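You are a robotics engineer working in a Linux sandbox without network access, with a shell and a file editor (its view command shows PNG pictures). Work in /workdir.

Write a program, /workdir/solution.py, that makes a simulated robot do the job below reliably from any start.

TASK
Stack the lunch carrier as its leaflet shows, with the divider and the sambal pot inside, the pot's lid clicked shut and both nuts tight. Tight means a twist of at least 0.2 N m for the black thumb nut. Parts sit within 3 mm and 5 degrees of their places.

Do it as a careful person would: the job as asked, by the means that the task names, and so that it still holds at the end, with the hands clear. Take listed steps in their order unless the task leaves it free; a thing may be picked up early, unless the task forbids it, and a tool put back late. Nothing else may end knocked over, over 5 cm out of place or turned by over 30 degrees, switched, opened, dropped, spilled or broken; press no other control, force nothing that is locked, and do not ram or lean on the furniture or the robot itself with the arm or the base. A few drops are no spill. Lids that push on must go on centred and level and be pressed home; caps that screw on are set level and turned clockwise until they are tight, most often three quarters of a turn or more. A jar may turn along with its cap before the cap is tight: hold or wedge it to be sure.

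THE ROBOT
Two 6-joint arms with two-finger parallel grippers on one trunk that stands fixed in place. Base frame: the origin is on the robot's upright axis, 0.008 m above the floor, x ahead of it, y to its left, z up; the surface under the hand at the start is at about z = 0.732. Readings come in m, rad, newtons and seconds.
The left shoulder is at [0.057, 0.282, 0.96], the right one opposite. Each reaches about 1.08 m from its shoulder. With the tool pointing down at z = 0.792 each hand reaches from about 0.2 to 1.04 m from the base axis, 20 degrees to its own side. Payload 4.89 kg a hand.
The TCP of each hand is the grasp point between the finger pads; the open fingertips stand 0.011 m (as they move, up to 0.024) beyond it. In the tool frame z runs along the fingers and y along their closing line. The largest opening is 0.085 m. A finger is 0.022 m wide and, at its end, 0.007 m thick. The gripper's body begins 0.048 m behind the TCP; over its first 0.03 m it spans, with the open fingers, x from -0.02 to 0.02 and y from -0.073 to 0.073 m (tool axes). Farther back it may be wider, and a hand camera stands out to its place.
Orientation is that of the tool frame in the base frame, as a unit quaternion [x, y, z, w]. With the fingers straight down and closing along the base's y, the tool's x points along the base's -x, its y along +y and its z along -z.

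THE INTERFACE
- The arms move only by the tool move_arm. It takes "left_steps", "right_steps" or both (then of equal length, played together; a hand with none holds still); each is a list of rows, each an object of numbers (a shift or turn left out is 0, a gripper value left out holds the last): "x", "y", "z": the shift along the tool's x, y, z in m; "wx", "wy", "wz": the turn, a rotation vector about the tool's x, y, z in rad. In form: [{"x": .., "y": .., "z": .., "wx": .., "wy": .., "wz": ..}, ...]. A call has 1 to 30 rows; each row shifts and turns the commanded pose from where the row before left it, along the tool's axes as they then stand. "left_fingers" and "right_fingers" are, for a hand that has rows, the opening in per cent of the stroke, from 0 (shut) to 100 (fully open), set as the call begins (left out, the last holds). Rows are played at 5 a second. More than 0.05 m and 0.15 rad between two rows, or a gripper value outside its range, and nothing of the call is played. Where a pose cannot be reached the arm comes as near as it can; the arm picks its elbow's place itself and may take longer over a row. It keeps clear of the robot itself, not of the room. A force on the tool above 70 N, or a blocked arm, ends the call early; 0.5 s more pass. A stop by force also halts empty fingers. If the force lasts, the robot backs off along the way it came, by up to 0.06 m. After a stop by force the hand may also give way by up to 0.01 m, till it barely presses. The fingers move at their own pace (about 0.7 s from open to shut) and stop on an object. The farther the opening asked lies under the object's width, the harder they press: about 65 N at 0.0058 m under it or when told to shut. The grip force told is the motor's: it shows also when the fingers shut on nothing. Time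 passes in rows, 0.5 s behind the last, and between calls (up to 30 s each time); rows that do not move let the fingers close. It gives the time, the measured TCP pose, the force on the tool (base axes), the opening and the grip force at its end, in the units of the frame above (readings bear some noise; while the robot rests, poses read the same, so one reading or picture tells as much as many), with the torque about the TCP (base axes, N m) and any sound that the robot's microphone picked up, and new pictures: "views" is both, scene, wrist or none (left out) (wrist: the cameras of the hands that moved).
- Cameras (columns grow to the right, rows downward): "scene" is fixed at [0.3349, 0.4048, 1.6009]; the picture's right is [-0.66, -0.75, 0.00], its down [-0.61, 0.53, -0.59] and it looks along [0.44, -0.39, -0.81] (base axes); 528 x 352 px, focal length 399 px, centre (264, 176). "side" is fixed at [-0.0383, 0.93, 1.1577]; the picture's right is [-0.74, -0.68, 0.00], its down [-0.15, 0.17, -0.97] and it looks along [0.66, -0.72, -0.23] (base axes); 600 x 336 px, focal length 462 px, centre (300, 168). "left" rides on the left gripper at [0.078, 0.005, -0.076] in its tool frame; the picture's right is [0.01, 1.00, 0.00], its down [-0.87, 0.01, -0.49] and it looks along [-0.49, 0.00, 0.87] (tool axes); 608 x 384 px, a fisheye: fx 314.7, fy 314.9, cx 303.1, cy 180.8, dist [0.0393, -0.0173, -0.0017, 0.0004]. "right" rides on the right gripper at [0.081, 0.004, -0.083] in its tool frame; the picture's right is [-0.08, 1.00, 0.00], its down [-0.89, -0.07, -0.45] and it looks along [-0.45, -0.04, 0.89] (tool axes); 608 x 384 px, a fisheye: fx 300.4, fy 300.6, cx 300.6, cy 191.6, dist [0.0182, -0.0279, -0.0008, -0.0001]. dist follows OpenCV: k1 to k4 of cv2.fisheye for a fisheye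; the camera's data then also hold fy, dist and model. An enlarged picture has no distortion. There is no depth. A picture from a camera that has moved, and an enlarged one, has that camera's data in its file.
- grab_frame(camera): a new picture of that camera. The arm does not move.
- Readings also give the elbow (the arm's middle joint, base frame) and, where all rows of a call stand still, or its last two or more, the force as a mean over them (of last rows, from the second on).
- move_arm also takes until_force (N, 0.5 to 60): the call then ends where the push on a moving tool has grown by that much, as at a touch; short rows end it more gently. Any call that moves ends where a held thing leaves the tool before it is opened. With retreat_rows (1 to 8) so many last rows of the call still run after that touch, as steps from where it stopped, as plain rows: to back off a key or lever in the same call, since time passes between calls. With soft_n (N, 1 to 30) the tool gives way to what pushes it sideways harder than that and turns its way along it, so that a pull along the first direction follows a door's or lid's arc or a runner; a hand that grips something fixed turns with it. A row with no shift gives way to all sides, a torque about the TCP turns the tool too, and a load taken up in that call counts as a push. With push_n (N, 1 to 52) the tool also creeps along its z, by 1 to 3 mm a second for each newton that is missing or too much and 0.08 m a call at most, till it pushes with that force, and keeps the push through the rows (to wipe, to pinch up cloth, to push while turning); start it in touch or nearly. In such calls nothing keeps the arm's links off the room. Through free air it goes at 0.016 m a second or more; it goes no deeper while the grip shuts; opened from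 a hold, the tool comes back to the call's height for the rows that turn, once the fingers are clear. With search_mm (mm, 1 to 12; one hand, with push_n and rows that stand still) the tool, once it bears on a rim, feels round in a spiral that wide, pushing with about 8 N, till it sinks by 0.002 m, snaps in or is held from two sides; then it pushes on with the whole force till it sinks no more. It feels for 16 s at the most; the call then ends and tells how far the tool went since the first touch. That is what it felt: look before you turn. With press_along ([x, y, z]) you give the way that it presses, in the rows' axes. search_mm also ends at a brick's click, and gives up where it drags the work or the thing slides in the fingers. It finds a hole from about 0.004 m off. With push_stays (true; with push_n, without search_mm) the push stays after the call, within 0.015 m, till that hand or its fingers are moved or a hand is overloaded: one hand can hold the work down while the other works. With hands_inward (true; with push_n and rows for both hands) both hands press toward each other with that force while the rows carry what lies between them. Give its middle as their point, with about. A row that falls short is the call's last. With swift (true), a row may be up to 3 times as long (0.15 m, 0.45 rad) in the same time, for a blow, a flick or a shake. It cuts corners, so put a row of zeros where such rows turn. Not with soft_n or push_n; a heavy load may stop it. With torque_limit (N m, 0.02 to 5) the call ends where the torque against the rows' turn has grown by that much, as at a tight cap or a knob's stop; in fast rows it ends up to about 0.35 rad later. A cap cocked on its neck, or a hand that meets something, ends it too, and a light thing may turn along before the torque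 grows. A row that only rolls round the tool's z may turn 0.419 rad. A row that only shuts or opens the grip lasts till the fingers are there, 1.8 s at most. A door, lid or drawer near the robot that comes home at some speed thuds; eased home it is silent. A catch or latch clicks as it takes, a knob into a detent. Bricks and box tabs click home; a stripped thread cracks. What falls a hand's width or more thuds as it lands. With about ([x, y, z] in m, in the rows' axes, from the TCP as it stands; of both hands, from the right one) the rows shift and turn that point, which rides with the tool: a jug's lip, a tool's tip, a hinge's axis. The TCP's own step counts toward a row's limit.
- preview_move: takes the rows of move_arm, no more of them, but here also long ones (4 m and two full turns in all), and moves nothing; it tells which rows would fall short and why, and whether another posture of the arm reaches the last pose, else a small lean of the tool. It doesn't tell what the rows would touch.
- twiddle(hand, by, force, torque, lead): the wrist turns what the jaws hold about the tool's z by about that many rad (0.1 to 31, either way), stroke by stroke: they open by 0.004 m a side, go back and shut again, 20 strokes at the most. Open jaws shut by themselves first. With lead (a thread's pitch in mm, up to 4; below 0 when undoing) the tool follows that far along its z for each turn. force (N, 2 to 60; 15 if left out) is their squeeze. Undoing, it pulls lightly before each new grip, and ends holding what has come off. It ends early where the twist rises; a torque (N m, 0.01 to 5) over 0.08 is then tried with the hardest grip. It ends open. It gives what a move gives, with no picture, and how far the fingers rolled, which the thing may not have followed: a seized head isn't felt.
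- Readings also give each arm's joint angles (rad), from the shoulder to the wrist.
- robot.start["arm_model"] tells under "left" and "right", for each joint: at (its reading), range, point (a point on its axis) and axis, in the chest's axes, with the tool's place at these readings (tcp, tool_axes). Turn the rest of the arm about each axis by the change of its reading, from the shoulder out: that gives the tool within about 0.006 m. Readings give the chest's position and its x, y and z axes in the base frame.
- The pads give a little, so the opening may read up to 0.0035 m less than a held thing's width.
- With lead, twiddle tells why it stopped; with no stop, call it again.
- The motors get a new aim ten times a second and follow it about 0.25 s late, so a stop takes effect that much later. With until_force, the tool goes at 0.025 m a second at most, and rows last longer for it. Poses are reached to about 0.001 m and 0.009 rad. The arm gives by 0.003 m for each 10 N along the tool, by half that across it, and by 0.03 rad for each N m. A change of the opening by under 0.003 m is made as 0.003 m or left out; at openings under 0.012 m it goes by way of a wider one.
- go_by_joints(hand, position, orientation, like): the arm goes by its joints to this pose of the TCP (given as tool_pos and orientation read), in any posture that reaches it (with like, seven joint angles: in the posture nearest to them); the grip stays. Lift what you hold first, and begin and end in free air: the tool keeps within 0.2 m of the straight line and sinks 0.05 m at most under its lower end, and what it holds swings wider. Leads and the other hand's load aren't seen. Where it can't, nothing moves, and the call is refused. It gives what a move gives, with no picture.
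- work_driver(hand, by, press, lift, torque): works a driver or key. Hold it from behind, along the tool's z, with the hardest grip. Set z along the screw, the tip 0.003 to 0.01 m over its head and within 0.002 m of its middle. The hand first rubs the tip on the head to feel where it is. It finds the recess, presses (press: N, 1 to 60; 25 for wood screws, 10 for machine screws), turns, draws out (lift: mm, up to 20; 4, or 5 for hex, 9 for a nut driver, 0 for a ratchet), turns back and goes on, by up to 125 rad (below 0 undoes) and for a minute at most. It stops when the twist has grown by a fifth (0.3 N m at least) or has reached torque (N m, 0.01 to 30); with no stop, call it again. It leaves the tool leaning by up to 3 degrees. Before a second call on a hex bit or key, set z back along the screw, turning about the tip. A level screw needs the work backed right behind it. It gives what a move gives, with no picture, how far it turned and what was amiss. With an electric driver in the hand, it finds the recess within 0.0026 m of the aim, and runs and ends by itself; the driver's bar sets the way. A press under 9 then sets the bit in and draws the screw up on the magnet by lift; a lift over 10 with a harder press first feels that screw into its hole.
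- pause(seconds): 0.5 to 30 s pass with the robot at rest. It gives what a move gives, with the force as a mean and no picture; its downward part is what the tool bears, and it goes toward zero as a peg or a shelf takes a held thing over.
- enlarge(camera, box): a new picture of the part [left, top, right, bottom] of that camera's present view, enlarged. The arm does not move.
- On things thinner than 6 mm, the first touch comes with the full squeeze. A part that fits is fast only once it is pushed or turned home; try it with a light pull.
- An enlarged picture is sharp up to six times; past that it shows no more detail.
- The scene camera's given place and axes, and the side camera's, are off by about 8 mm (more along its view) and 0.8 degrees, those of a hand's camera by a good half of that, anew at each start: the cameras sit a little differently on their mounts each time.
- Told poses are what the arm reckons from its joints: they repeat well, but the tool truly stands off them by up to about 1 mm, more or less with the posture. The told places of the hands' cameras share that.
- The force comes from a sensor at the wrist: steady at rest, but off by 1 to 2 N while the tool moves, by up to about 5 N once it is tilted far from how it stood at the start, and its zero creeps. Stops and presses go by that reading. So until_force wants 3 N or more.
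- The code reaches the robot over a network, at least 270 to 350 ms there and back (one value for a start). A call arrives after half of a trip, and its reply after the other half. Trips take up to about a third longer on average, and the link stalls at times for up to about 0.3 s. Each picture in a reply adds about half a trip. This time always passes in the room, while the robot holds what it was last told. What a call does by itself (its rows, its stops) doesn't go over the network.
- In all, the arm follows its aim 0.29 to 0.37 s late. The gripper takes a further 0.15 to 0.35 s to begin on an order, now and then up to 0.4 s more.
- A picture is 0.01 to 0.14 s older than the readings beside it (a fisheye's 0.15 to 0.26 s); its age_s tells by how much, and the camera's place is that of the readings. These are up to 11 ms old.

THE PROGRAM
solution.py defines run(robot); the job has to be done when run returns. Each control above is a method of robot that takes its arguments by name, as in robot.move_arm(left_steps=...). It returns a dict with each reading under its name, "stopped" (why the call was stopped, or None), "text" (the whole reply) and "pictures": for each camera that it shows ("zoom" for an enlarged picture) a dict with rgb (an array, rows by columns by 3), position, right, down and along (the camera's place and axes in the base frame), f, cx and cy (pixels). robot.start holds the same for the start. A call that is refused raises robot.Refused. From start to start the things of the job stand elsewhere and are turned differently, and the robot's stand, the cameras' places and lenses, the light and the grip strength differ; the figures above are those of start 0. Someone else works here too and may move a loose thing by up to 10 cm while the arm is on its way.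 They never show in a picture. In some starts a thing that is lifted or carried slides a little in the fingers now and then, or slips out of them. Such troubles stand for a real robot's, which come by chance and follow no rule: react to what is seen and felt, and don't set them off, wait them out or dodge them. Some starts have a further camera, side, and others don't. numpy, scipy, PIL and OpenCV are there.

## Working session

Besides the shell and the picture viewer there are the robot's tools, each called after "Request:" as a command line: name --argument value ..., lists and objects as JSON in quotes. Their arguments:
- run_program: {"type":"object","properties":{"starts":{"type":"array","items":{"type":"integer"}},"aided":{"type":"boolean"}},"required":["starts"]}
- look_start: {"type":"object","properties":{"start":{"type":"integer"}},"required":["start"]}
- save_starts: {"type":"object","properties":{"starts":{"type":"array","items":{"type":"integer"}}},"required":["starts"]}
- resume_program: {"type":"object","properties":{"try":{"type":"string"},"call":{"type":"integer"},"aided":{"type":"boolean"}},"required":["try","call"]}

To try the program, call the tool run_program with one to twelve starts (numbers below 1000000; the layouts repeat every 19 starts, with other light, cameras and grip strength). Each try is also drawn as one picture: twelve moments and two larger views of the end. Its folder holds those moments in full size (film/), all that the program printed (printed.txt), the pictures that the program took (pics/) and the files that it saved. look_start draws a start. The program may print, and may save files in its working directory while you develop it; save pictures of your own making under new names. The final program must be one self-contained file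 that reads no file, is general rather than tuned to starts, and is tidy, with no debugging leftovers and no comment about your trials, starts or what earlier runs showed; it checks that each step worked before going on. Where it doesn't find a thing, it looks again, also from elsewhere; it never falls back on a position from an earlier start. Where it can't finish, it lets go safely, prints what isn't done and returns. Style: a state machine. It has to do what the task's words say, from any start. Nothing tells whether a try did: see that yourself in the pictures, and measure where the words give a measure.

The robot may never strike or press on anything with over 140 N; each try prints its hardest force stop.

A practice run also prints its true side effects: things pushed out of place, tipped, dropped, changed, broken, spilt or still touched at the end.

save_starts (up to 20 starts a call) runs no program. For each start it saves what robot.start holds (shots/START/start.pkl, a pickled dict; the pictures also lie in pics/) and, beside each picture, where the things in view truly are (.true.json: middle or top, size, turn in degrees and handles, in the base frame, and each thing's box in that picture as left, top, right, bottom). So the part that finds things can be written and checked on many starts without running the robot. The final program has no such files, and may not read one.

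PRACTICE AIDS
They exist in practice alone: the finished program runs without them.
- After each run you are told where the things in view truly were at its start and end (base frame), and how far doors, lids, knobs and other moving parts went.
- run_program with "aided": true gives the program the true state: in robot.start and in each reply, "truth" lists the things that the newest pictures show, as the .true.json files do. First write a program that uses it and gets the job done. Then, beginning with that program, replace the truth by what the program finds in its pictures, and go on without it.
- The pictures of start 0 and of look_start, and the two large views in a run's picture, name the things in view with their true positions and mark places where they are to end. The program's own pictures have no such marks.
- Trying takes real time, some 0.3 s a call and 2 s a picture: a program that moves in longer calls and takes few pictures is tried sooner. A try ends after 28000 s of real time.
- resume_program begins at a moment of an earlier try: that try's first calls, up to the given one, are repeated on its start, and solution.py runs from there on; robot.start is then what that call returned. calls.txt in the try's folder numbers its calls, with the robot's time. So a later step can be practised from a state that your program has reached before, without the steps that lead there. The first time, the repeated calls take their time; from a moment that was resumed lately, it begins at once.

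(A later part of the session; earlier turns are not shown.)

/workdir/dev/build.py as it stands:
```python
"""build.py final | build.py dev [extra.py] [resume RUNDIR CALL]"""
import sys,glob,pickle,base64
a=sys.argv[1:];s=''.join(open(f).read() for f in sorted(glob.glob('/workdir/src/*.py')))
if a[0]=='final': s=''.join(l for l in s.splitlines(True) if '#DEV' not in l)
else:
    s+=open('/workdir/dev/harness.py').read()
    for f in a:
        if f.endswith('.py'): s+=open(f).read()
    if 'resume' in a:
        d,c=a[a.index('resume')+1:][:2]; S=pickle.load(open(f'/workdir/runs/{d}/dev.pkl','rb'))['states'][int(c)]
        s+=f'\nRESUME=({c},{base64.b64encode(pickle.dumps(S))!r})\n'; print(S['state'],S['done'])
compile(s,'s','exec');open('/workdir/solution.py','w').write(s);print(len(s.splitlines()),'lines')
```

View /tmp/v/a.png

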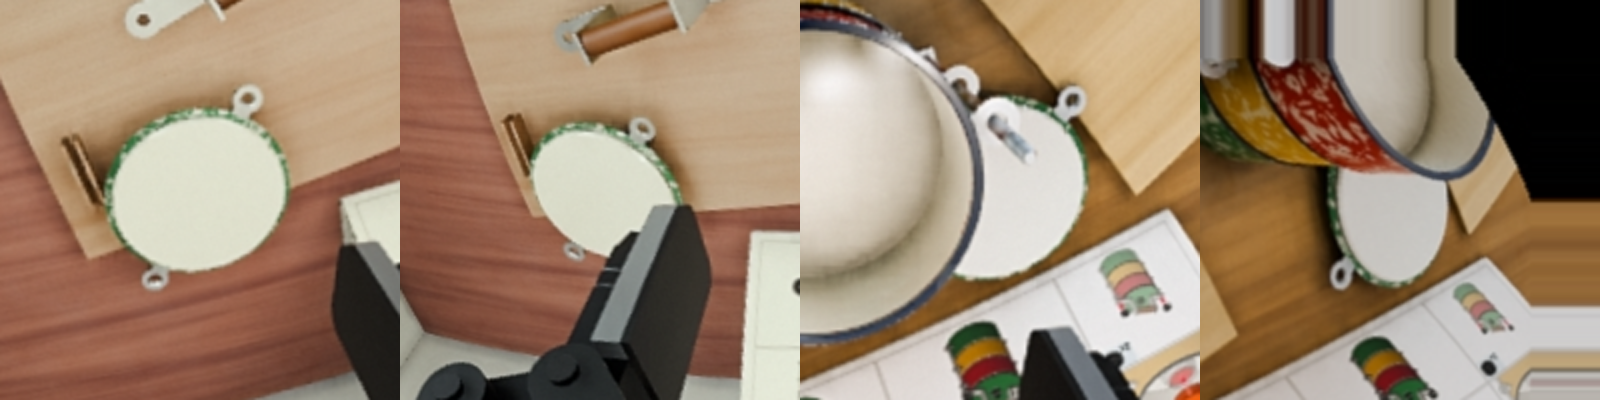

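```bash
cd /workdir; . dev/env; python dev/build.py dev && python dev/fake.py 8 2>&1 | tail -1 | cut -c1-200; python dev/build.py final; python dev/unused.py | grep -v 'top '; awk 'length>120' solution.py; grep -n "DEV\|log(\"\|note(\|truth" solution.py; cp solution.py keep/final_029.py; rm -rf keep/src_029; cp -r src keep/src_029; diff keep/final_027.py solution.py | grep '^>' | cut -c1-125 | tail -32
```

```text
2383 lines
INSERT RELEASE CHECK REACH_NUT STEADY RUN_DOWN LET_UP CHECK REACH_NUT STEADY RUN_DOWN TIGHTEN LET_UP CHECK REACH_NUT STEADY RUN_DOWN TIGHTEN LET_UP CHECK FINISH 164
2276 lines
own_edges {'eye'}
attrs set()
>                                for logs, valid in levels[z]])
>         scores = cue_scores(part, views, low, high, base, scale, yaws)
>         return self.opening > 1.2 * MM and self.grasp > 0.8 and "left the tool" not in str(self.reply.get("stopped"))
> def viewpoints(hand, marks, facing, cloud, screens, distance=0.22):
>     """Two poses, turned like `facing` and well apart, from which most of the marks are seen past the screens."""
>             for body in screens + ([hand.load.at(pose @ hand.load.pose)] if hand.load else []):
>                 seen &= ~body.covers(marks, view.eye)
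>     Gives the cost, the tool's pose for the grip, and the part's pose when it is set down at one of the places.
>     Where the hand has no room to lean far enough, the part is only moved into the open as it lies."""
>         cost, goals = 15 * (needed - last) ** 2, places
>         if abs(needed - last) > (0.3 if part.oblong else 0.45):
>             cost, last, goals = 4, lean, [place for place in places if np.linalg.norm(place - middle) > 0.06]
>         cost += 0.06 * hand_yaw(tool) ** 2 + 0.3 * (lean ** 2 + last ** 2)
>         if cost >= best[0]:
>         for place, turned in product(goals, np.arange(-1.8, 1.9, 0.6)):
>                 total += max(rest[0, 2] - 0.45, 0)    # left lying, it is handier with its top toward the robot
> PATIENCE = 16       # setbacks in one step before the job is given up
>     def two_views(self, hand, marks, facing, screens=()):
>         for pose in viewpoints(hand, marks, facing, self.scene.cloud(), list(screens)):
>         return screened(views, screens)
>             views += self.two_views(hand, marks, hand_pose((0, 0, 0), yaw), [self.scene.stack()])
>                 guesses = [guess.at(guess.pose)] + respot(part, best_of(guesses), views, 0.02, np.arange(-3, 4) * 0.008)
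>             found = body.match > least and share_shown(body, views) > 0.5 and is_right_tin(part, body, views)
>         """Looks for the part on the table, and on the carrier, where it may have been left or fallen.
> 
>         Every other time, the other hand looks behind the carrier as well."""
>         both = self.tries > 1 and self.tries % 2 == 0
>         views = (self.sweep(self.other(hand)) if both else []) + self.sweep(hand)
>         for view in views * both:
>             view.hide(scene.stack().cloud())
>         views, up = screened([hand.zoom(widened(body.corners(), 8 * MM))], [self.scene.stack()]), abs(body.pose[2, :3])
>         near = fit(body, views, np.r_[(2 - 1.7 * up) * MM, 0.02 * up, 0], 2.5 * MM)
```

Request:
run_program --starts '[162,163,164,165,166,167,168,169,170,171,172,173]'

```text
start 162: the program ran to its end; ended at 1467 s after 594 calls; force stops 0; side effects: none; picture: runs/029_start162/film.png
truly, at the start (base frame, m): green tin middle [0.762, -0.038, 0.833], turned 50.0 degrees; blue divider middle [0.93, -0.381, 0.772], turned 81.0 degrees; yellow tin middle [0.849, 0.222, 0.78], turned -147.0 degrees; sambal pot middle [0.652, -0.139, 0.756], turned 109.0 degrees; red tin middle [0.664, 0.284, 0.78], turned -151.0 degrees; green lid middle [0.933, -0.25, 0.764], turned 40.0 degrees; carrying handle middle [0.821, -0.253, 0.779], turned -111.0 degrees; orange lid middle [0.758, -0.26, 0.757], turned 118.0 degrees; black thumb nut middle [0.68, -0.318, 0.748], turned 74.0 degrees; black thumb nut middle [0.8, -0.363, 0.758], turned -91.0 degrees; lid board middle [0.853, -0.296, 0.753], turned -85.0 degrees; tin board middle [0.762, 0.212, 0.746], turned -87.0 degrees
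truly, at the end (base frame, m): green tin middle [0.761, -0.039, 0.833], turned 46.0 degrees; blue divider middle [0.761, -0.04, 0.766], turned 46.0 degrees; yellow tin middle [0.761, -0.039, 0.82], turned -134.0 degrees; sambal pot middle [0.761, -0.039, 0.814], turned 106.0 degrees; red tin middle [0.761, -0.039, 0.872], turned -134.0 degrees; green lid middle [0.761, -0.039, 0.908], turned 46.0 degrees; carrying handle middle [0.761, -0.04, 0.932], turned -134.0 degrees; orange lid middle [0.761, -0.039, 0.829], turned 134.0 degrees; black thumb nut middle [0.813, 0.015, 0.915], turned 117.0 degrees; black thumb nut middle [0.708, -0.093, 0.915], turned 93.0 degrees; checked tea towel middle [0.725, 0.528, 0.763], its own corners [[0.689, 0.596, 0.742], [0.804, 0.603, 0.742], [0.734, 0.467, 0.742], [0.592, 0.486, 0.742]], 21% lying open
pick: the fingers missed the thumb nut
find_part: the thumb nut isn't where it was seen

start 163: the program ran to its end; ended at 1371 s after 586 calls; force stops 0; side effects: none; picture: runs/029_start163/film.png
truly, at the start (base frame, m): green tin middle [0.83, -0.03, 0.842], turned -51.0 degrees; blue divider middle [0.974, -0.34, 0.779], turned 112.0 degrees; yellow tin middle [0.81, 0.316, 0.786], turned 159.0 degrees; sambal pot middle [0.679, -0.007, 0.763], turned 21.0 degrees; red tin middle [0.62, 0.189, 0.786], turned -153.0 degrees; green lid middle [0.946, -0.236, 0.77], turned -21.0 degrees; carrying handle middle [0.832, -0.255, 0.786], turned 112.0 degrees; orange lid middle [0.772, -0.272, 0.763], turned 20.0 degrees; black thumb nut middle [0.856, -0.375, 0.765], turned 52.0 degrees; black thumb nut middle [0.714, -0.347, 0.754], turned 157.0 degrees; tin board middle [0.741, 0.227, 0.751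], turned -73.0 degrees; lid board middle [0.879, -0.273, 0.759], turned -75.0 degrees
truly, at the end (base frame, m): green tin middle [0.805, -0.033, 0.842], turned -54.0 degrees; blue divider middle [0.805, -0.033, 0.773], turned 126.0 degrees; yellow tin middle [0.805, -0.032, 0.829], turned 126.0 degrees; sambal pot middle [0.804, -0.033, 0.823], turned 14.0 degrees; red tin middle [0.805, -0.033, 0.883], turned 126.0 degrees; green lid middle [0.806, -0.033, 0.92], turned -54.0 degrees; carrying handle middle [0.806, -0.033, 0.945], turned 126.0 degrees; orange lid middle [0.804, -0.033, 0.838], turned 12.0 degrees; black thumb nut middle [0.85, -0.096, 0.928], turned 12.0 degrees; black thumb nut middle [0.759, 0.031, 0.928], turned -56.0 degrees; checked tea towel middle [0.672, 0.524, 0.769], its own corners [[0.632, 0.589, 0.747], [0.746, 0.605, 0.747], [0.686, 0.465, 0.747], [0.543, 0.473, 0.747]], 21% lying open
pick: the fingers missed the sambal pot
align: the green lid has slid in the fingers

start 164: the program ran to its end; ended at 1340 s after 546 calls; force stops 0; side effects: none; picture: runs/029_start164/film.png
truly, at the start (base frame, m): green tin middle [0.736, 0.059, 0.841], turned 87.0 degrees; blue divider middle [0.817, -0.338, 0.776], turned 92.0 degrees; yellow tin middle [0.771, 0.333, 0.784], turned -18.0 degrees; sambal pot middle [0.591, -0.025, 0.759], turned 144.0 degrees; red tin middle [0.636, 0.264, 0.784], turned -60.0 degrees; green lid middle [0.825, -0.159, 0.767], turned 38.0 degrees; carrying handle middle [0.714, -0.173, 0.783], turned 104.0 degrees; orange lid middle [0.626, -0.141, 0.76], turned 107.0 degrees; black thumb nut middle [0.568, -0.356, 0.75], turned -5.0 degrees; black thumb nut middle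 [0.607, -0.245, 0.761], turned -154.0 degrees; lid board middle [0.738, -0.22, 0.755], turned -88.0 degrees; tin board middle [0.702, 0.305, 0.748], turned -71.0 degrees
truly, at the end (base frame, m): green tin middle [0.738, 0.06, 0.841], turned 84.0 degrees; blue divider middle [0.739, 0.06, 0.77], turned 84.0 degrees; yellow tin middle [0.737, 0.06, 0.827], turned 84.0 degrees; sambal pot middle [0.737, 0.06, 0.821], turned 169.0 degrees; red tin middle [0.737, 0.061, 0.883], turned 84.0 degrees; green lid middle [0.739, 0.06, 0.921], turned 84.0 degrees; carrying handle middle [0.739, 0.06, 0.947], turned -96.0 degrees; orange lid middle [0.737, 0.06, 0.837], turned 141.0 degrees; black thumb nut middle [0.745, 0.14, 0.929], turned 69.0 degrees; black thumb nut middle [0.73, -0.02, 0.929], turned 65.0 degrees; checked tea towel middle [0.718, 0.603, 0.765], its own corners [[0.693, 0.675, 0.743], [0.808, 0.665, 0.743], [0.717, 0.542, 0.743], [0.581, 0.582, 0.743]], 21% lying open; tin board middle [0.702, 0.305, 0.748], turned -71.0 degrees; lid board middle [0.738, -0.22, 0.755], turned -88.0 degrees

start 165: the program ran to its end; ended at 1272 s after 517 calls; force stops 0; side effects: none; picture: runs/029_start165/film.png
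truly, at the start (base frame, m): green tin middle [0.767, 0.044, 0.836], turned -117.0 degrees; blue divider middle [0.88, -0.299, 0.778], turned 103.0 degrees; yellow tin middle [0.54, 0.252, 0.786], turned 68.0 degrees; sambal pot middle [0.604, 0.008, 0.762], turned 115.0 degrees; red tin middle [0.752, 0.307, 0.786], turned -78.0 degrees; green lid middle [0.857, -0.149, 0.769], turned -10.0 degrees; carrying handle middle [0.757, -0.193, 0.784], turned 129.0 degrees; orange lid middle [0.654, -0.166, 0.762], turned -153.0 degrees; black thumb nut middle [0.631, -0.274, 0.754], turned -165.0 degrees; black thumb nut middle [0.704, -0.331, 0.764], turned 41.0 degrees; tin board middle [0.671, 0.29, 0.752], turned -78.0 degrees; lid board middle [0.792, -0.222, 0.759], turned -77.0 degrees
truly, at the end (base frame, m): green tin middle [0.768, 0.046, 0.836], turned -118.0 degrees; blue divider middle [0.767, 0.047, 0.772], turned 62.0 degrees; yellow tin middle [0.768, 0.047, 0.824], turned -118.0 degrees; sambal pot middle [0.769, 0.047, 0.818], turned 117.0 degrees; red tin middle [0.768, 0.045, 0.874], turned -118.0 degrees; green lid middle [0.768, 0.045, 0.909], turned -118.0 degrees; carrying handle middle [0.768, 0.046, 0.933], turned -119.0 degrees; orange lid middle [0.769, 0.047, 0.833], turned -151.0 degrees; black thumb nut middle [0.802, 0.11, 0.917], turned -155.0 degrees; black thumb nut middle [0.733, -0.018, 0.916], turned 175.0 degrees; checked tea towel middle [0.642, 0.595, 0.769], its own corners [[0.606, 0.663, 0.748], [0.721, 0.67, 0.748], [0.651, 0.535, 0.748], [0.509, 0.553, 0.748]], 21% lying open; tin board middle [0.671, 0.29, 0.752], turned -78.0 degrees

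start 166: the program ran to its end; ended at 1316 s after 551 calls; force stops 0; side effects: none; picture: runs/029_start166/film.png
truly, at the start (base frame, m): green tin middle [0.611, 0.052, 0.824], turned -78.0 degrees; blue divider middle [0.742, -0.351, 0.765], turned 108.0 degrees; yellow tin middle [0.528, 0.276, 0.773], turned -30.0 degrees; sambal pot middle [0.504, -0.024, 0.75], turned 107.0 degrees; red tin middle [0.681, 0.305, 0.773], turned -98.0 degrees; green lid middle [0.773, -0.201, 0.757], turned -143.0 degrees; carrying handle middle [0.648, -0.197, 0.771], turned 102.0 degrees; orange lid middle [0.577, -0.179, 0.75], turned 29.0 degrees; black thumb nut middle [0.625, -0.312, 0.752], turned -82.0 degrees; black thumb nut middle [0.486, -0.266, 0.742], turned -45.0 degrees; lid board middle [0.687, -0.256, 0.746], turned -90.0 degrees; tin board middle [0.6, 0.306, 0.74], turned -81.0 degrees
truly, at the end (base frame, m): green tin middle [0.615, 0.052, 0.824], turned -82.0 degrees; blue divider middle [0.613, 0.052, 0.759], turned 98.0 degrees; yellow tin middle [0.615, 0.052, 0.811], turned -82.0 degrees; sambal pot middle [0.616, 0.051, 0.806], turned 85.0 degrees; red tin middle [0.614, 0.052, 0.861], turned 98.0 degrees; green lid middle [0.615, 0.051, 0.896], turned -82.0 degrees; carrying handle middle [0.616, 0.052, 0.919], turned 98.0 degrees; orange lid middle [0.616, 0.051, 0.82], turned -3.0 degrees; black thumb nut middle [0.625, -0.02, 0.903], turned -163.0 degrees; black thumb nut middle [0.605, 0.124, 0.904], turned 86.0 degrees; checked tea towel middle [0.625, 0.582, 0.757], its own corners [[0.596, 0.653, 0.736], [0.711, 0.649, 0.736], [0.628, 0.521, 0.736], [0.489, 0.553, 0.736]], 21% lying open; tin board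 middle [0.6, 0.306, 0.74], turned -81.0 degrees; lid board middle [0.687, -0.256, 0.746], turned -90.0 degrees

start 167: the program ran to its end; ended at 1422 s after 601 calls; force stops 0; side effects: none; picture: runs/029_start167/film.png
truly, at the start (base frame, m): green tin middle [0.811, -0.006, 0.822], turned 62.0 degrees; blue divider middle [0.826, -0.329, 0.764], turned 105.0 degrees; yellow tin middle [0.674, 0.286, 0.771], turned -171.0 degrees; sambal pot middle [0.572, 0.04, 0.749], turned -91.0 degrees; red tin middle [0.856, 0.271, 0.771], turned -13.0 degrees; green lid middle [0.783, -0.197, 0.756], turned -164.0 degrees; carrying handle middle [0.678, -0.237, 0.77], turned 101.0 degrees; orange lid middle [0.622, -0.251, 0.749], turned 126.0 degrees; black thumb nut middle [0.535, -0.245, 0.741], turned -76.0 degrees; black thumb nut middle [0.589, -0.32, 0.741], turned 81.0 degrees; tin board middle [0.77, 0.268, 0.739], turned -94.0 degrees; lid board middle [0.744, -0.261, 0.745], turned -79.0 degrees
truly, at the end (base frame, m): green tin middle [0.81, -0.006, 0.822], turned 58.0 degrees; blue divider middle [0.809, -0.005, 0.758], turned 58.0 degrees; yellow tin middle [0.81, -0.005, 0.81], turned -122.0 degrees; sambal pot middle [0.811, -0.005, 0.804], turned -92.0 degrees; red tin middle [0.811, -0.006, 0.86], turned 58.0 degrees; green lid middle [0.81, -0.006, 0.894], turned -122.0 degrees; carrying handle middle [0.811, -0.006, 0.918], turned -122.0 degrees; orange lid middle [0.811, -0.005, 0.818], turned 135.0 degrees; black thumb nut middle [0.848, 0.055, 0.902], turned -175.0 degrees; black thumb nut middle [0.772, -0.067, 0.902], turned 122.0 degrees; lid board middle [0.744, -0.261, 0.745], turned -79.0 degrees
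pick: the sambal pot has been moved
pick: the fingers missed the sambal pot

start 168: the program ran to its end; ended at 1316 s after 575 calls; force stops 0; side effects: none; picture: runs/029_start168/film.png
truly, at the start (base frame, m): green tin middle [0.772, 0.076, 0.838], turned 93.0 degrees; blue divider middle [0.864, -0.311, 0.778], turned 103.0 degrees; yellow tin middle [0.593, 0.268, 0.785], turned 121.0 degrees; sambal pot middle [0.572, -0.042, 0.762], turned 157.0 degrees; red tin middle [0.797, 0.342, 0.785], turned -119.0 degrees; green lid middle [0.851, -0.137, 0.769], turned -65.0 degrees; carrying handle middle [0.715, -0.156, 0.784], turned 86.0 degrees; orange lid middle [0.643, -0.144, 0.762], turned 43.0 degrees; black thumb nut middle [0.729, -0.311, 0.764], turned -108.0 degrees; black thumb nut middle [0.612, -0.263, 0.754], turned 32.0 degrees; lid board middle [0.782, -0.202, 0.758], turned -75.0 degrees; tin board middle [0.725, 0.307, 0.751], turned -81.0 degrees
truly, at the end (base frame, m): green tin middle [0.773, 0.076, 0.838], turned 90.0 degrees; blue divider middle [0.774, 0.076, 0.772], turned 90.0 degrees; yellow tin middle [0.774, 0.076, 0.825], turned 90.0 degrees; sambal pot middle [0.774, 0.076, 0.819], turned 128.0 degrees; red tin middle [0.774, 0.076, 0.876], turned 90.0 degrees; green lid middle [0.773, 0.075, 0.912], turned -90.0 degrees; carrying handle middle [0.774, 0.076, 0.936], turned 90.0 degrees; orange lid middle [0.774, 0.076, 0.834], turned 4.0 degrees; black thumb nut middle [0.773, 0.002, 0.919], turned -130.0 degrees; black thumb nut middle [0.773, 0.15, 0.92], turned -178.0 degrees; checked tea towel middle [0.709, 0.627, 0.769], its own corners [[0.679, 0.697, 0.747], [0.794, 0.696,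 0.747], [0.714, 0.566, 0.747], [0.574, 0.595, 0.747]], 21% lying open; tin board middle [0.725, 0.307, 0.751], turned -81.0 degrees
truly, parts that move: brown carton back bottom flap turns from 90 (shut) to 0 (open) degrees: 0 at the start, 0 to 0 on the way, 0 at the end
align: the green lid has slid in the fingers

start 169: the program ran to its end; ended at 1308 s after 562 calls; force stops 0; side effects: none; picture: runs/029_start169/film.png
truly, at the start (base frame, m): green tin middle [0.715, 0.008, 0.843], turned -107.0 degrees; blue divider middle [0.742, -0.351, 0.778], turned 90.0 degrees; yellow tin middle [0.548, 0.286, 0.783], turned 21.0 degrees; sambal pot middle [0.505, -0.09, 0.761], turned 137.0 degrees; red tin middle [0.771, 0.254, 0.785], turned -127.0 degrees; green lid middle [0.726, -0.211, 0.769], turned 110.0 degrees; carrying handle middle [0.616, -0.236, 0.785], turned 128.0 degrees; orange lid middle [0.525, -0.286, 0.762], turned 131.0 degrees; black thumb nut middle [0.618, -0.356, 0.763], turned -132.0 degrees; black thumb nut middle [0.46, -0.332, 0.753], turned 18.0 degrees; lid board middle [0.649, -0.269, 0.758], turned -75.0 degrees; tin board middle [0.709, 0.237, 0.75], turned -95.0 degrees; checked tea towel middle [0.744, 0.567, 0.767], its own corners [[0.728, 0.642, 0.746], [0.841, 0.618, 0.746], [0.737, 0.506, 0.746], [0.606, 0.562, 0.746]], 21% lying open
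truly, at the end (base frame, m): green tin middle [0.715, 0.009, 0.843], turned -110.0 degrees; blue divider middle [0.717, 0.008, 0.772], turned 70.0 degrees; yellow tin middle [0.714, 0.009, 0.829], turned 70.0 degrees; sambal pot middle [0.713, 0.009, 0.823], turned 146.0 degrees; red tin middle [0.715, 0.009, 0.884], turned -110.0 degrees; green lid middle [0.715, 0.008, 0.922], turned 70.0 degrees; carrying handle middle [0.715, 0.008, 0.948], turned -110.0 degrees; orange lid middle [0.713, 0.009, 0.838], turned 151.0 degrees; black thumb nut middle [0.688, -0.066, 0.93], turned 179.0 degrees; black thumb nut middle [0.742, 0.084, 0.93], turned 166.0 degrees; lid board middle [0.649, -0.269, 0.758], turned -75.0 degrees; checked tea towel middle [0.744, 0.567, 0.767], its own corners [[0.728, 0.642, 0.746], [0.841, 0.618, 0.746], [0.737, 0.506, 0.746], [0.606, 0.562, 0.746]], 21% lying open

start 170: the program ran to its end; ended at 1381 s after 581 calls; force stops 0; side effects: none; picture: runs/029_start170/film.png
truly, at the start (base frame, m): green tin middle [0.813, 0.059, 0.837], turned -163.0 degrees; blue divider middle [0.922, -0.31, 0.773], turned 105.0 degrees; yellow tin middle [0.776, 0.327, 0.781], turned 154.0 degrees; sambal pot middle [0.604, 0.066, 0.756], turned -15.0 degrees; red tin middle [0.569, 0.29, 0.781], turned 62.0 degrees; green lid middle [0.907, -0.178, 0.764], turned 64.0 degrees; carrying handle middle [0.703, -0.167, 0.78], turned -169.0 degrees; orange lid middle [0.71, -0.257, 0.756], turned -44.0 degrees; black thumb nut middle [0.646, -0.348, 0.747], turned -35.0 degrees; black thumb nut middle [0.792, -0.357, 0.758], turned -143.0 degrees; lid board middle [0.834, -0.236, 0.752], turned -73.0 degrees;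 tin board middle [0.706, 0.279, 0.745], turned -72.0 degrees
truly, at the end (base frame, m): green tin middle [0.782, 0.059, 0.837], turned -164.0 degrees; blue divider middle [0.782, 0.06, 0.766], turned 16.0 degrees; yellow tin middle [0.782, 0.06, 0.823], turned -164.0 degrees; sambal pot middle [0.783, 0.06, 0.817], turned -29.0 degrees; red tin middle [0.783, 0.059, 0.878], turned 16.0 degrees; green lid middle [0.782, 0.059, 0.917], turned 16.0 degrees; carrying handle middle [0.783, 0.058, 0.942], turned -165.0 degrees; orange lid middle [0.783, 0.06, 0.833], turned -59.0 degrees; black thumb nut middle [0.706, 0.038, 0.924], turned 91.0 degrees; black thumb nut middle [0.859, 0.081, 0.925], turned -172.0 degrees; checked tea towel middle [0.687, 0.579, 0.762], its own corners [[0.652, 0.647, 0.74], [0.767, 0.653, 0.74], [0.695, 0.519, 0.74], [0.554, 0.539, 0.74]], 21% lying open; tin board middle [0.706, 0.279, 0.745], turned -72.0 degrees

start 171: the program ran to its end; ended at 1391 s after 583 calls; force stops 0; side effects: none; picture: runs/029_start171/film.png
truly, at the start (base frame, m): green tin middle [0.782, 0.053, 0.82], turned -163.0 degrees; blue divider middle [0.999, -0.291, 0.762], turned 117.0 degrees; yellow tin middle [0.63, 0.248, 0.77], turned -141.0 degrees; sambal pot middle [0.684, -0.034, 0.747], turned -163.0 degrees; red tin middle [0.842, 0.27, 0.77], turned -117.0 degrees; green lid middle [0.959, -0.171, 0.754], turned -59.0 degrees; carrying handle middle [0.862, -0.191, 0.768], turned 123.0 degrees; orange lid middle [0.812, -0.226, 0.747], turned 141.0 degrees; black thumb nut middle [0.86, -0.267, 0.749], turned -28.0 degrees; black thumb nut middle [0.73, -0.378, 0.739], turned 11.0 degrees; tin board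 middle [0.777, 0.281, 0.737], turned -93.0 degrees; lid board middle [0.916, -0.217, 0.743], turned -69.0 degrees; checked tea towel middle [0.736, 0.608, 0.754], its own corners [[0.698, 0.675, 0.733], [0.813, 0.685, 0.733], [0.746, 0.548, 0.733], [0.605, 0.562, 0.733]], 21% lying open
truly, at the end (base frame, m): green tin middle [0.783, 0.051, 0.82], turned -165.0 degrees; blue divider middle [0.783, 0.052, 0.756], turned -165.0 degrees; yellow tin middle [0.784, 0.05, 0.808], turned -165.0 degrees; sambal pot middle [0.784, 0.051, 0.803], turned 162.0 degrees; red tin middle [0.783, 0.051, 0.858], turned -164.0 degrees; green lid middle [0.784, 0.051, 0.893], turned -165.0 degrees; carrying handle middle [0.784, 0.051, 0.916], turned -165.0 degrees; orange lid middle [0.784, 0.051, 0.817], turned 126.0 degrees; black thumb nut middle [0.853, 0.07, 0.9], turned -42.0 degrees; black thumb nut middle [0.714, 0.033, 0.9], turned 149.0 degrees; checked tea towel middle [0.736, 0.608, 0.754], its own corners [[0.698, 0.675, 0.733], [0.813, 0.685, 0.733], [0.746, 0.548, 0.733], [0.605, 0.562, 0.733]], 21% lying open
align: the handle has slid in the fingers

start 172: the program ran to its end; ended at 1371 s after 600 calls; force stops 0; side effects: none; picture: runs/029_start172/film.png
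truly, at the start (base frame, m): green tin middle [0.626, 0.101, 0.836], turned -99.0 degrees; blue divider middle [0.77, -0.272, 0.778], turned 100.0 degrees; yellow tin middle [0.498, 0.371, 0.785], turned -137.0 degrees; sambal pot middle [0.479, -0.011, 0.762], turned -71.0 degrees; red tin middle [0.679, 0.423, 0.785], turned -80.0 degrees; green lid middle [0.743, -0.104, 0.769], turned -50.0 degrees; carrying handle middle [0.613, -0.126, 0.784], turned -75.0 degrees; orange lid middle [0.638, -0.283, 0.763], turned 79.0 degrees; black thumb nut middle [0.463, -0.266, 0.754], turned 102.0 degrees; black thumb nut middle [0.462, -0.21, 0.754], turned 103.0 degrees; tin board middle [0.603, 0.386, 0.752], turned -79.0 degrees; lid board middle [0.669, -0.167, 0.759], turned -75.0 degrees; checked tea towel middle [0.604, 0.671, 0.77], its own corners [[0.576, 0.742, 0.748], [0.691, 0.737, 0.748], [0.606, 0.61, 0.748], [0.468, 0.644, 0.748]], 21% lying open; lunch carrier leaflet middle [0.898, 0.138, 0.88], turned -86.0 degrees
truly, at the end (base frame, m): green tin middle [0.626, 0.101, 0.836], turned -102.0 degrees; blue divider middle [0.625, 0.101, 0.772], turned 78.0 degrees; yellow tin middle [0.626, 0.102, 0.824], turned -102.0 degrees; sambal pot middle [0.625, 0.102, 0.818], turned -53.0 degrees; red tin middle [0.626, 0.101, 0.874], turned 78.0 degrees; green lid middle [0.626, 0.101, 0.909], turned -102.0 degrees; carrying handle middle [0.627, 0.101, 0.932], turned 78.0 degrees; orange lid middle [0.625, 0.102, 0.832], turned 97.0 degrees; black thumb nut middle [0.611, 0.03, 0.916], turned -89.0 degrees; black thumb nut middle [0.641, 0.172, 0.916], turned 61.0 degrees; tin board middle [0.603, 0.386, 0.752], turned -79.0 degrees; checked tea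 towel middle [0.604, 0.671, 0.77], its own corners [[0.576, 0.742, 0.748], [0.691, 0.737, 0.748], [0.606, 0.61, 0.748], [0.468, 0.644, 0.748]], 21% lying open; lid board middle [0.669, -0.167, 0.759], turned -75.0 degrees

start 173: the program ran to its end; ended at 1291 s after 534 calls; force stops 0; side effects: none; picture: runs/029_start173/film.png
truly, at the start (base frame, m): green tin middle [0.771, 0.032, 0.843], turned -107.0 degrees; blue divider middle [0.846, -0.4, 0.78], turned 90.0 degrees; yellow tin middle [0.679, 0.278, 0.786], turned 109.0 degrees; sambal pot middle [0.658, 0.013, 0.763], turned -82.0 degrees; red tin middle [0.839, 0.276, 0.786], turned -29.0 degrees; green lid middle [0.845, -0.233, 0.771], turned 75.0 degrees; carrying handle middle [0.741, -0.328, 0.786], turned 96.0 degrees; orange lid middle [0.646, -0.243, 0.763], turned -174.0 degrees; black thumb nut middle [0.583, -0.349, 0.755], turned 27.0 degrees; black thumb nut middle [0.631, -0.361, 0.765], turned 129.0 degrees; tin board middle [0.767, 0.259, 0.751], turned -84.0 degrees; lid board middle [0.761, -0.297, 0.759], turned -89.0 degrees
truly, at the end (base frame, m): green tin middle [0.772, 0.031, 0.843], turned -109.0 degrees; blue divider middle [0.773, 0.031, 0.773], turned 71.0 degrees; yellow tin middle [0.772, 0.031, 0.829], turned 71.0 degrees; sambal pot middle [0.772, 0.031, 0.823], turned -61.0 degrees; red tin middle [0.773, 0.031, 0.883], turned 71.0 degrees; green lid middle [0.772, 0.032, 0.921], turned 71.0 degrees; carrying handle middle [0.773, 0.031, 0.946], turned -110.0 degrees; orange lid middle [0.772, 0.031, 0.838], turned -153.0 degrees; black thumb nut middle [0.798, 0.105, 0.928], turned -116.0 degrees; black thumb nut middle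 [0.747, -0.043, 0.928], turned 114.0 degrees; lid board middle [0.761, -0.297, 0.759], turned -89.0 degrees
```

```bash
cd /workdir && cmp solution.py keep/final_029.py && echo same && wc -l solution.py && python3 -m py_compile solution.py && ls runs | tail -15 && ls runs/029_start173 && cat runs/029_start173/printed.txt
```

```text
same
2276 solution.py
028_start28
028_start29
028_start30
029_start162
029_start163
029_start164
029_start165
029_start166
029_start167
029_start168
029_start169
029_start170
029_start171
029_start172
029_start173
calls.txt
film
film.png
pics
printed.txt
solution.py
```

View /workdir/runs/029_start173/film.png

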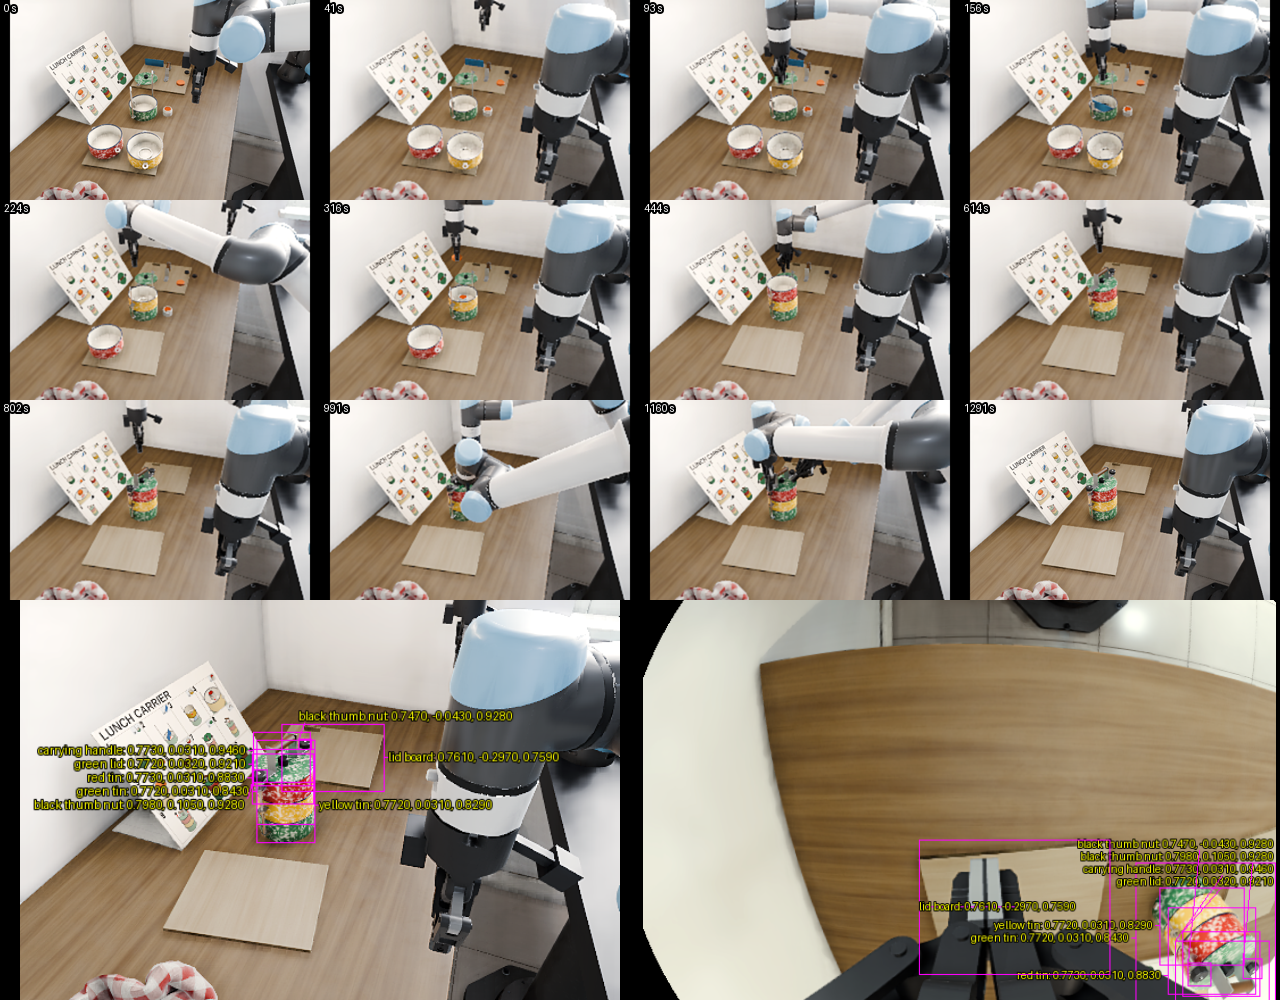

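```bash
cd /workdir && for d in runs/029_start*; do cmp -s solution.py $d/solution.py && s=same || s=DIFF; echo "== $d $s"; cat $d/printed.txt; done; grep -n "open(\|np.load\|pickle\|imread\|truth" solution.py | head
```

```text
== runs/029_start162 same
pick: the fingers missed the thumb nut
find_part: the thumb nut isn't where it was seen
== runs/029_start163 same
pick: the fingers missed the sambal pot
align: the green lid has slid in the fingers
== runs/029_start164 same
== runs/029_start165 same
== runs/029_start166 same
== runs/029_start167 same
pick: the sambal pot has been moved
pick: the fingers missed the sambal pot
== runs/029_start168 same
align: the green lid has slid in the fingers
== runs/029_start169 same
== runs/029_start170 same
== runs/029_start171 same
align: the handle has slid in the fingers
== runs/029_start172 same
== runs/029_start173 same
```

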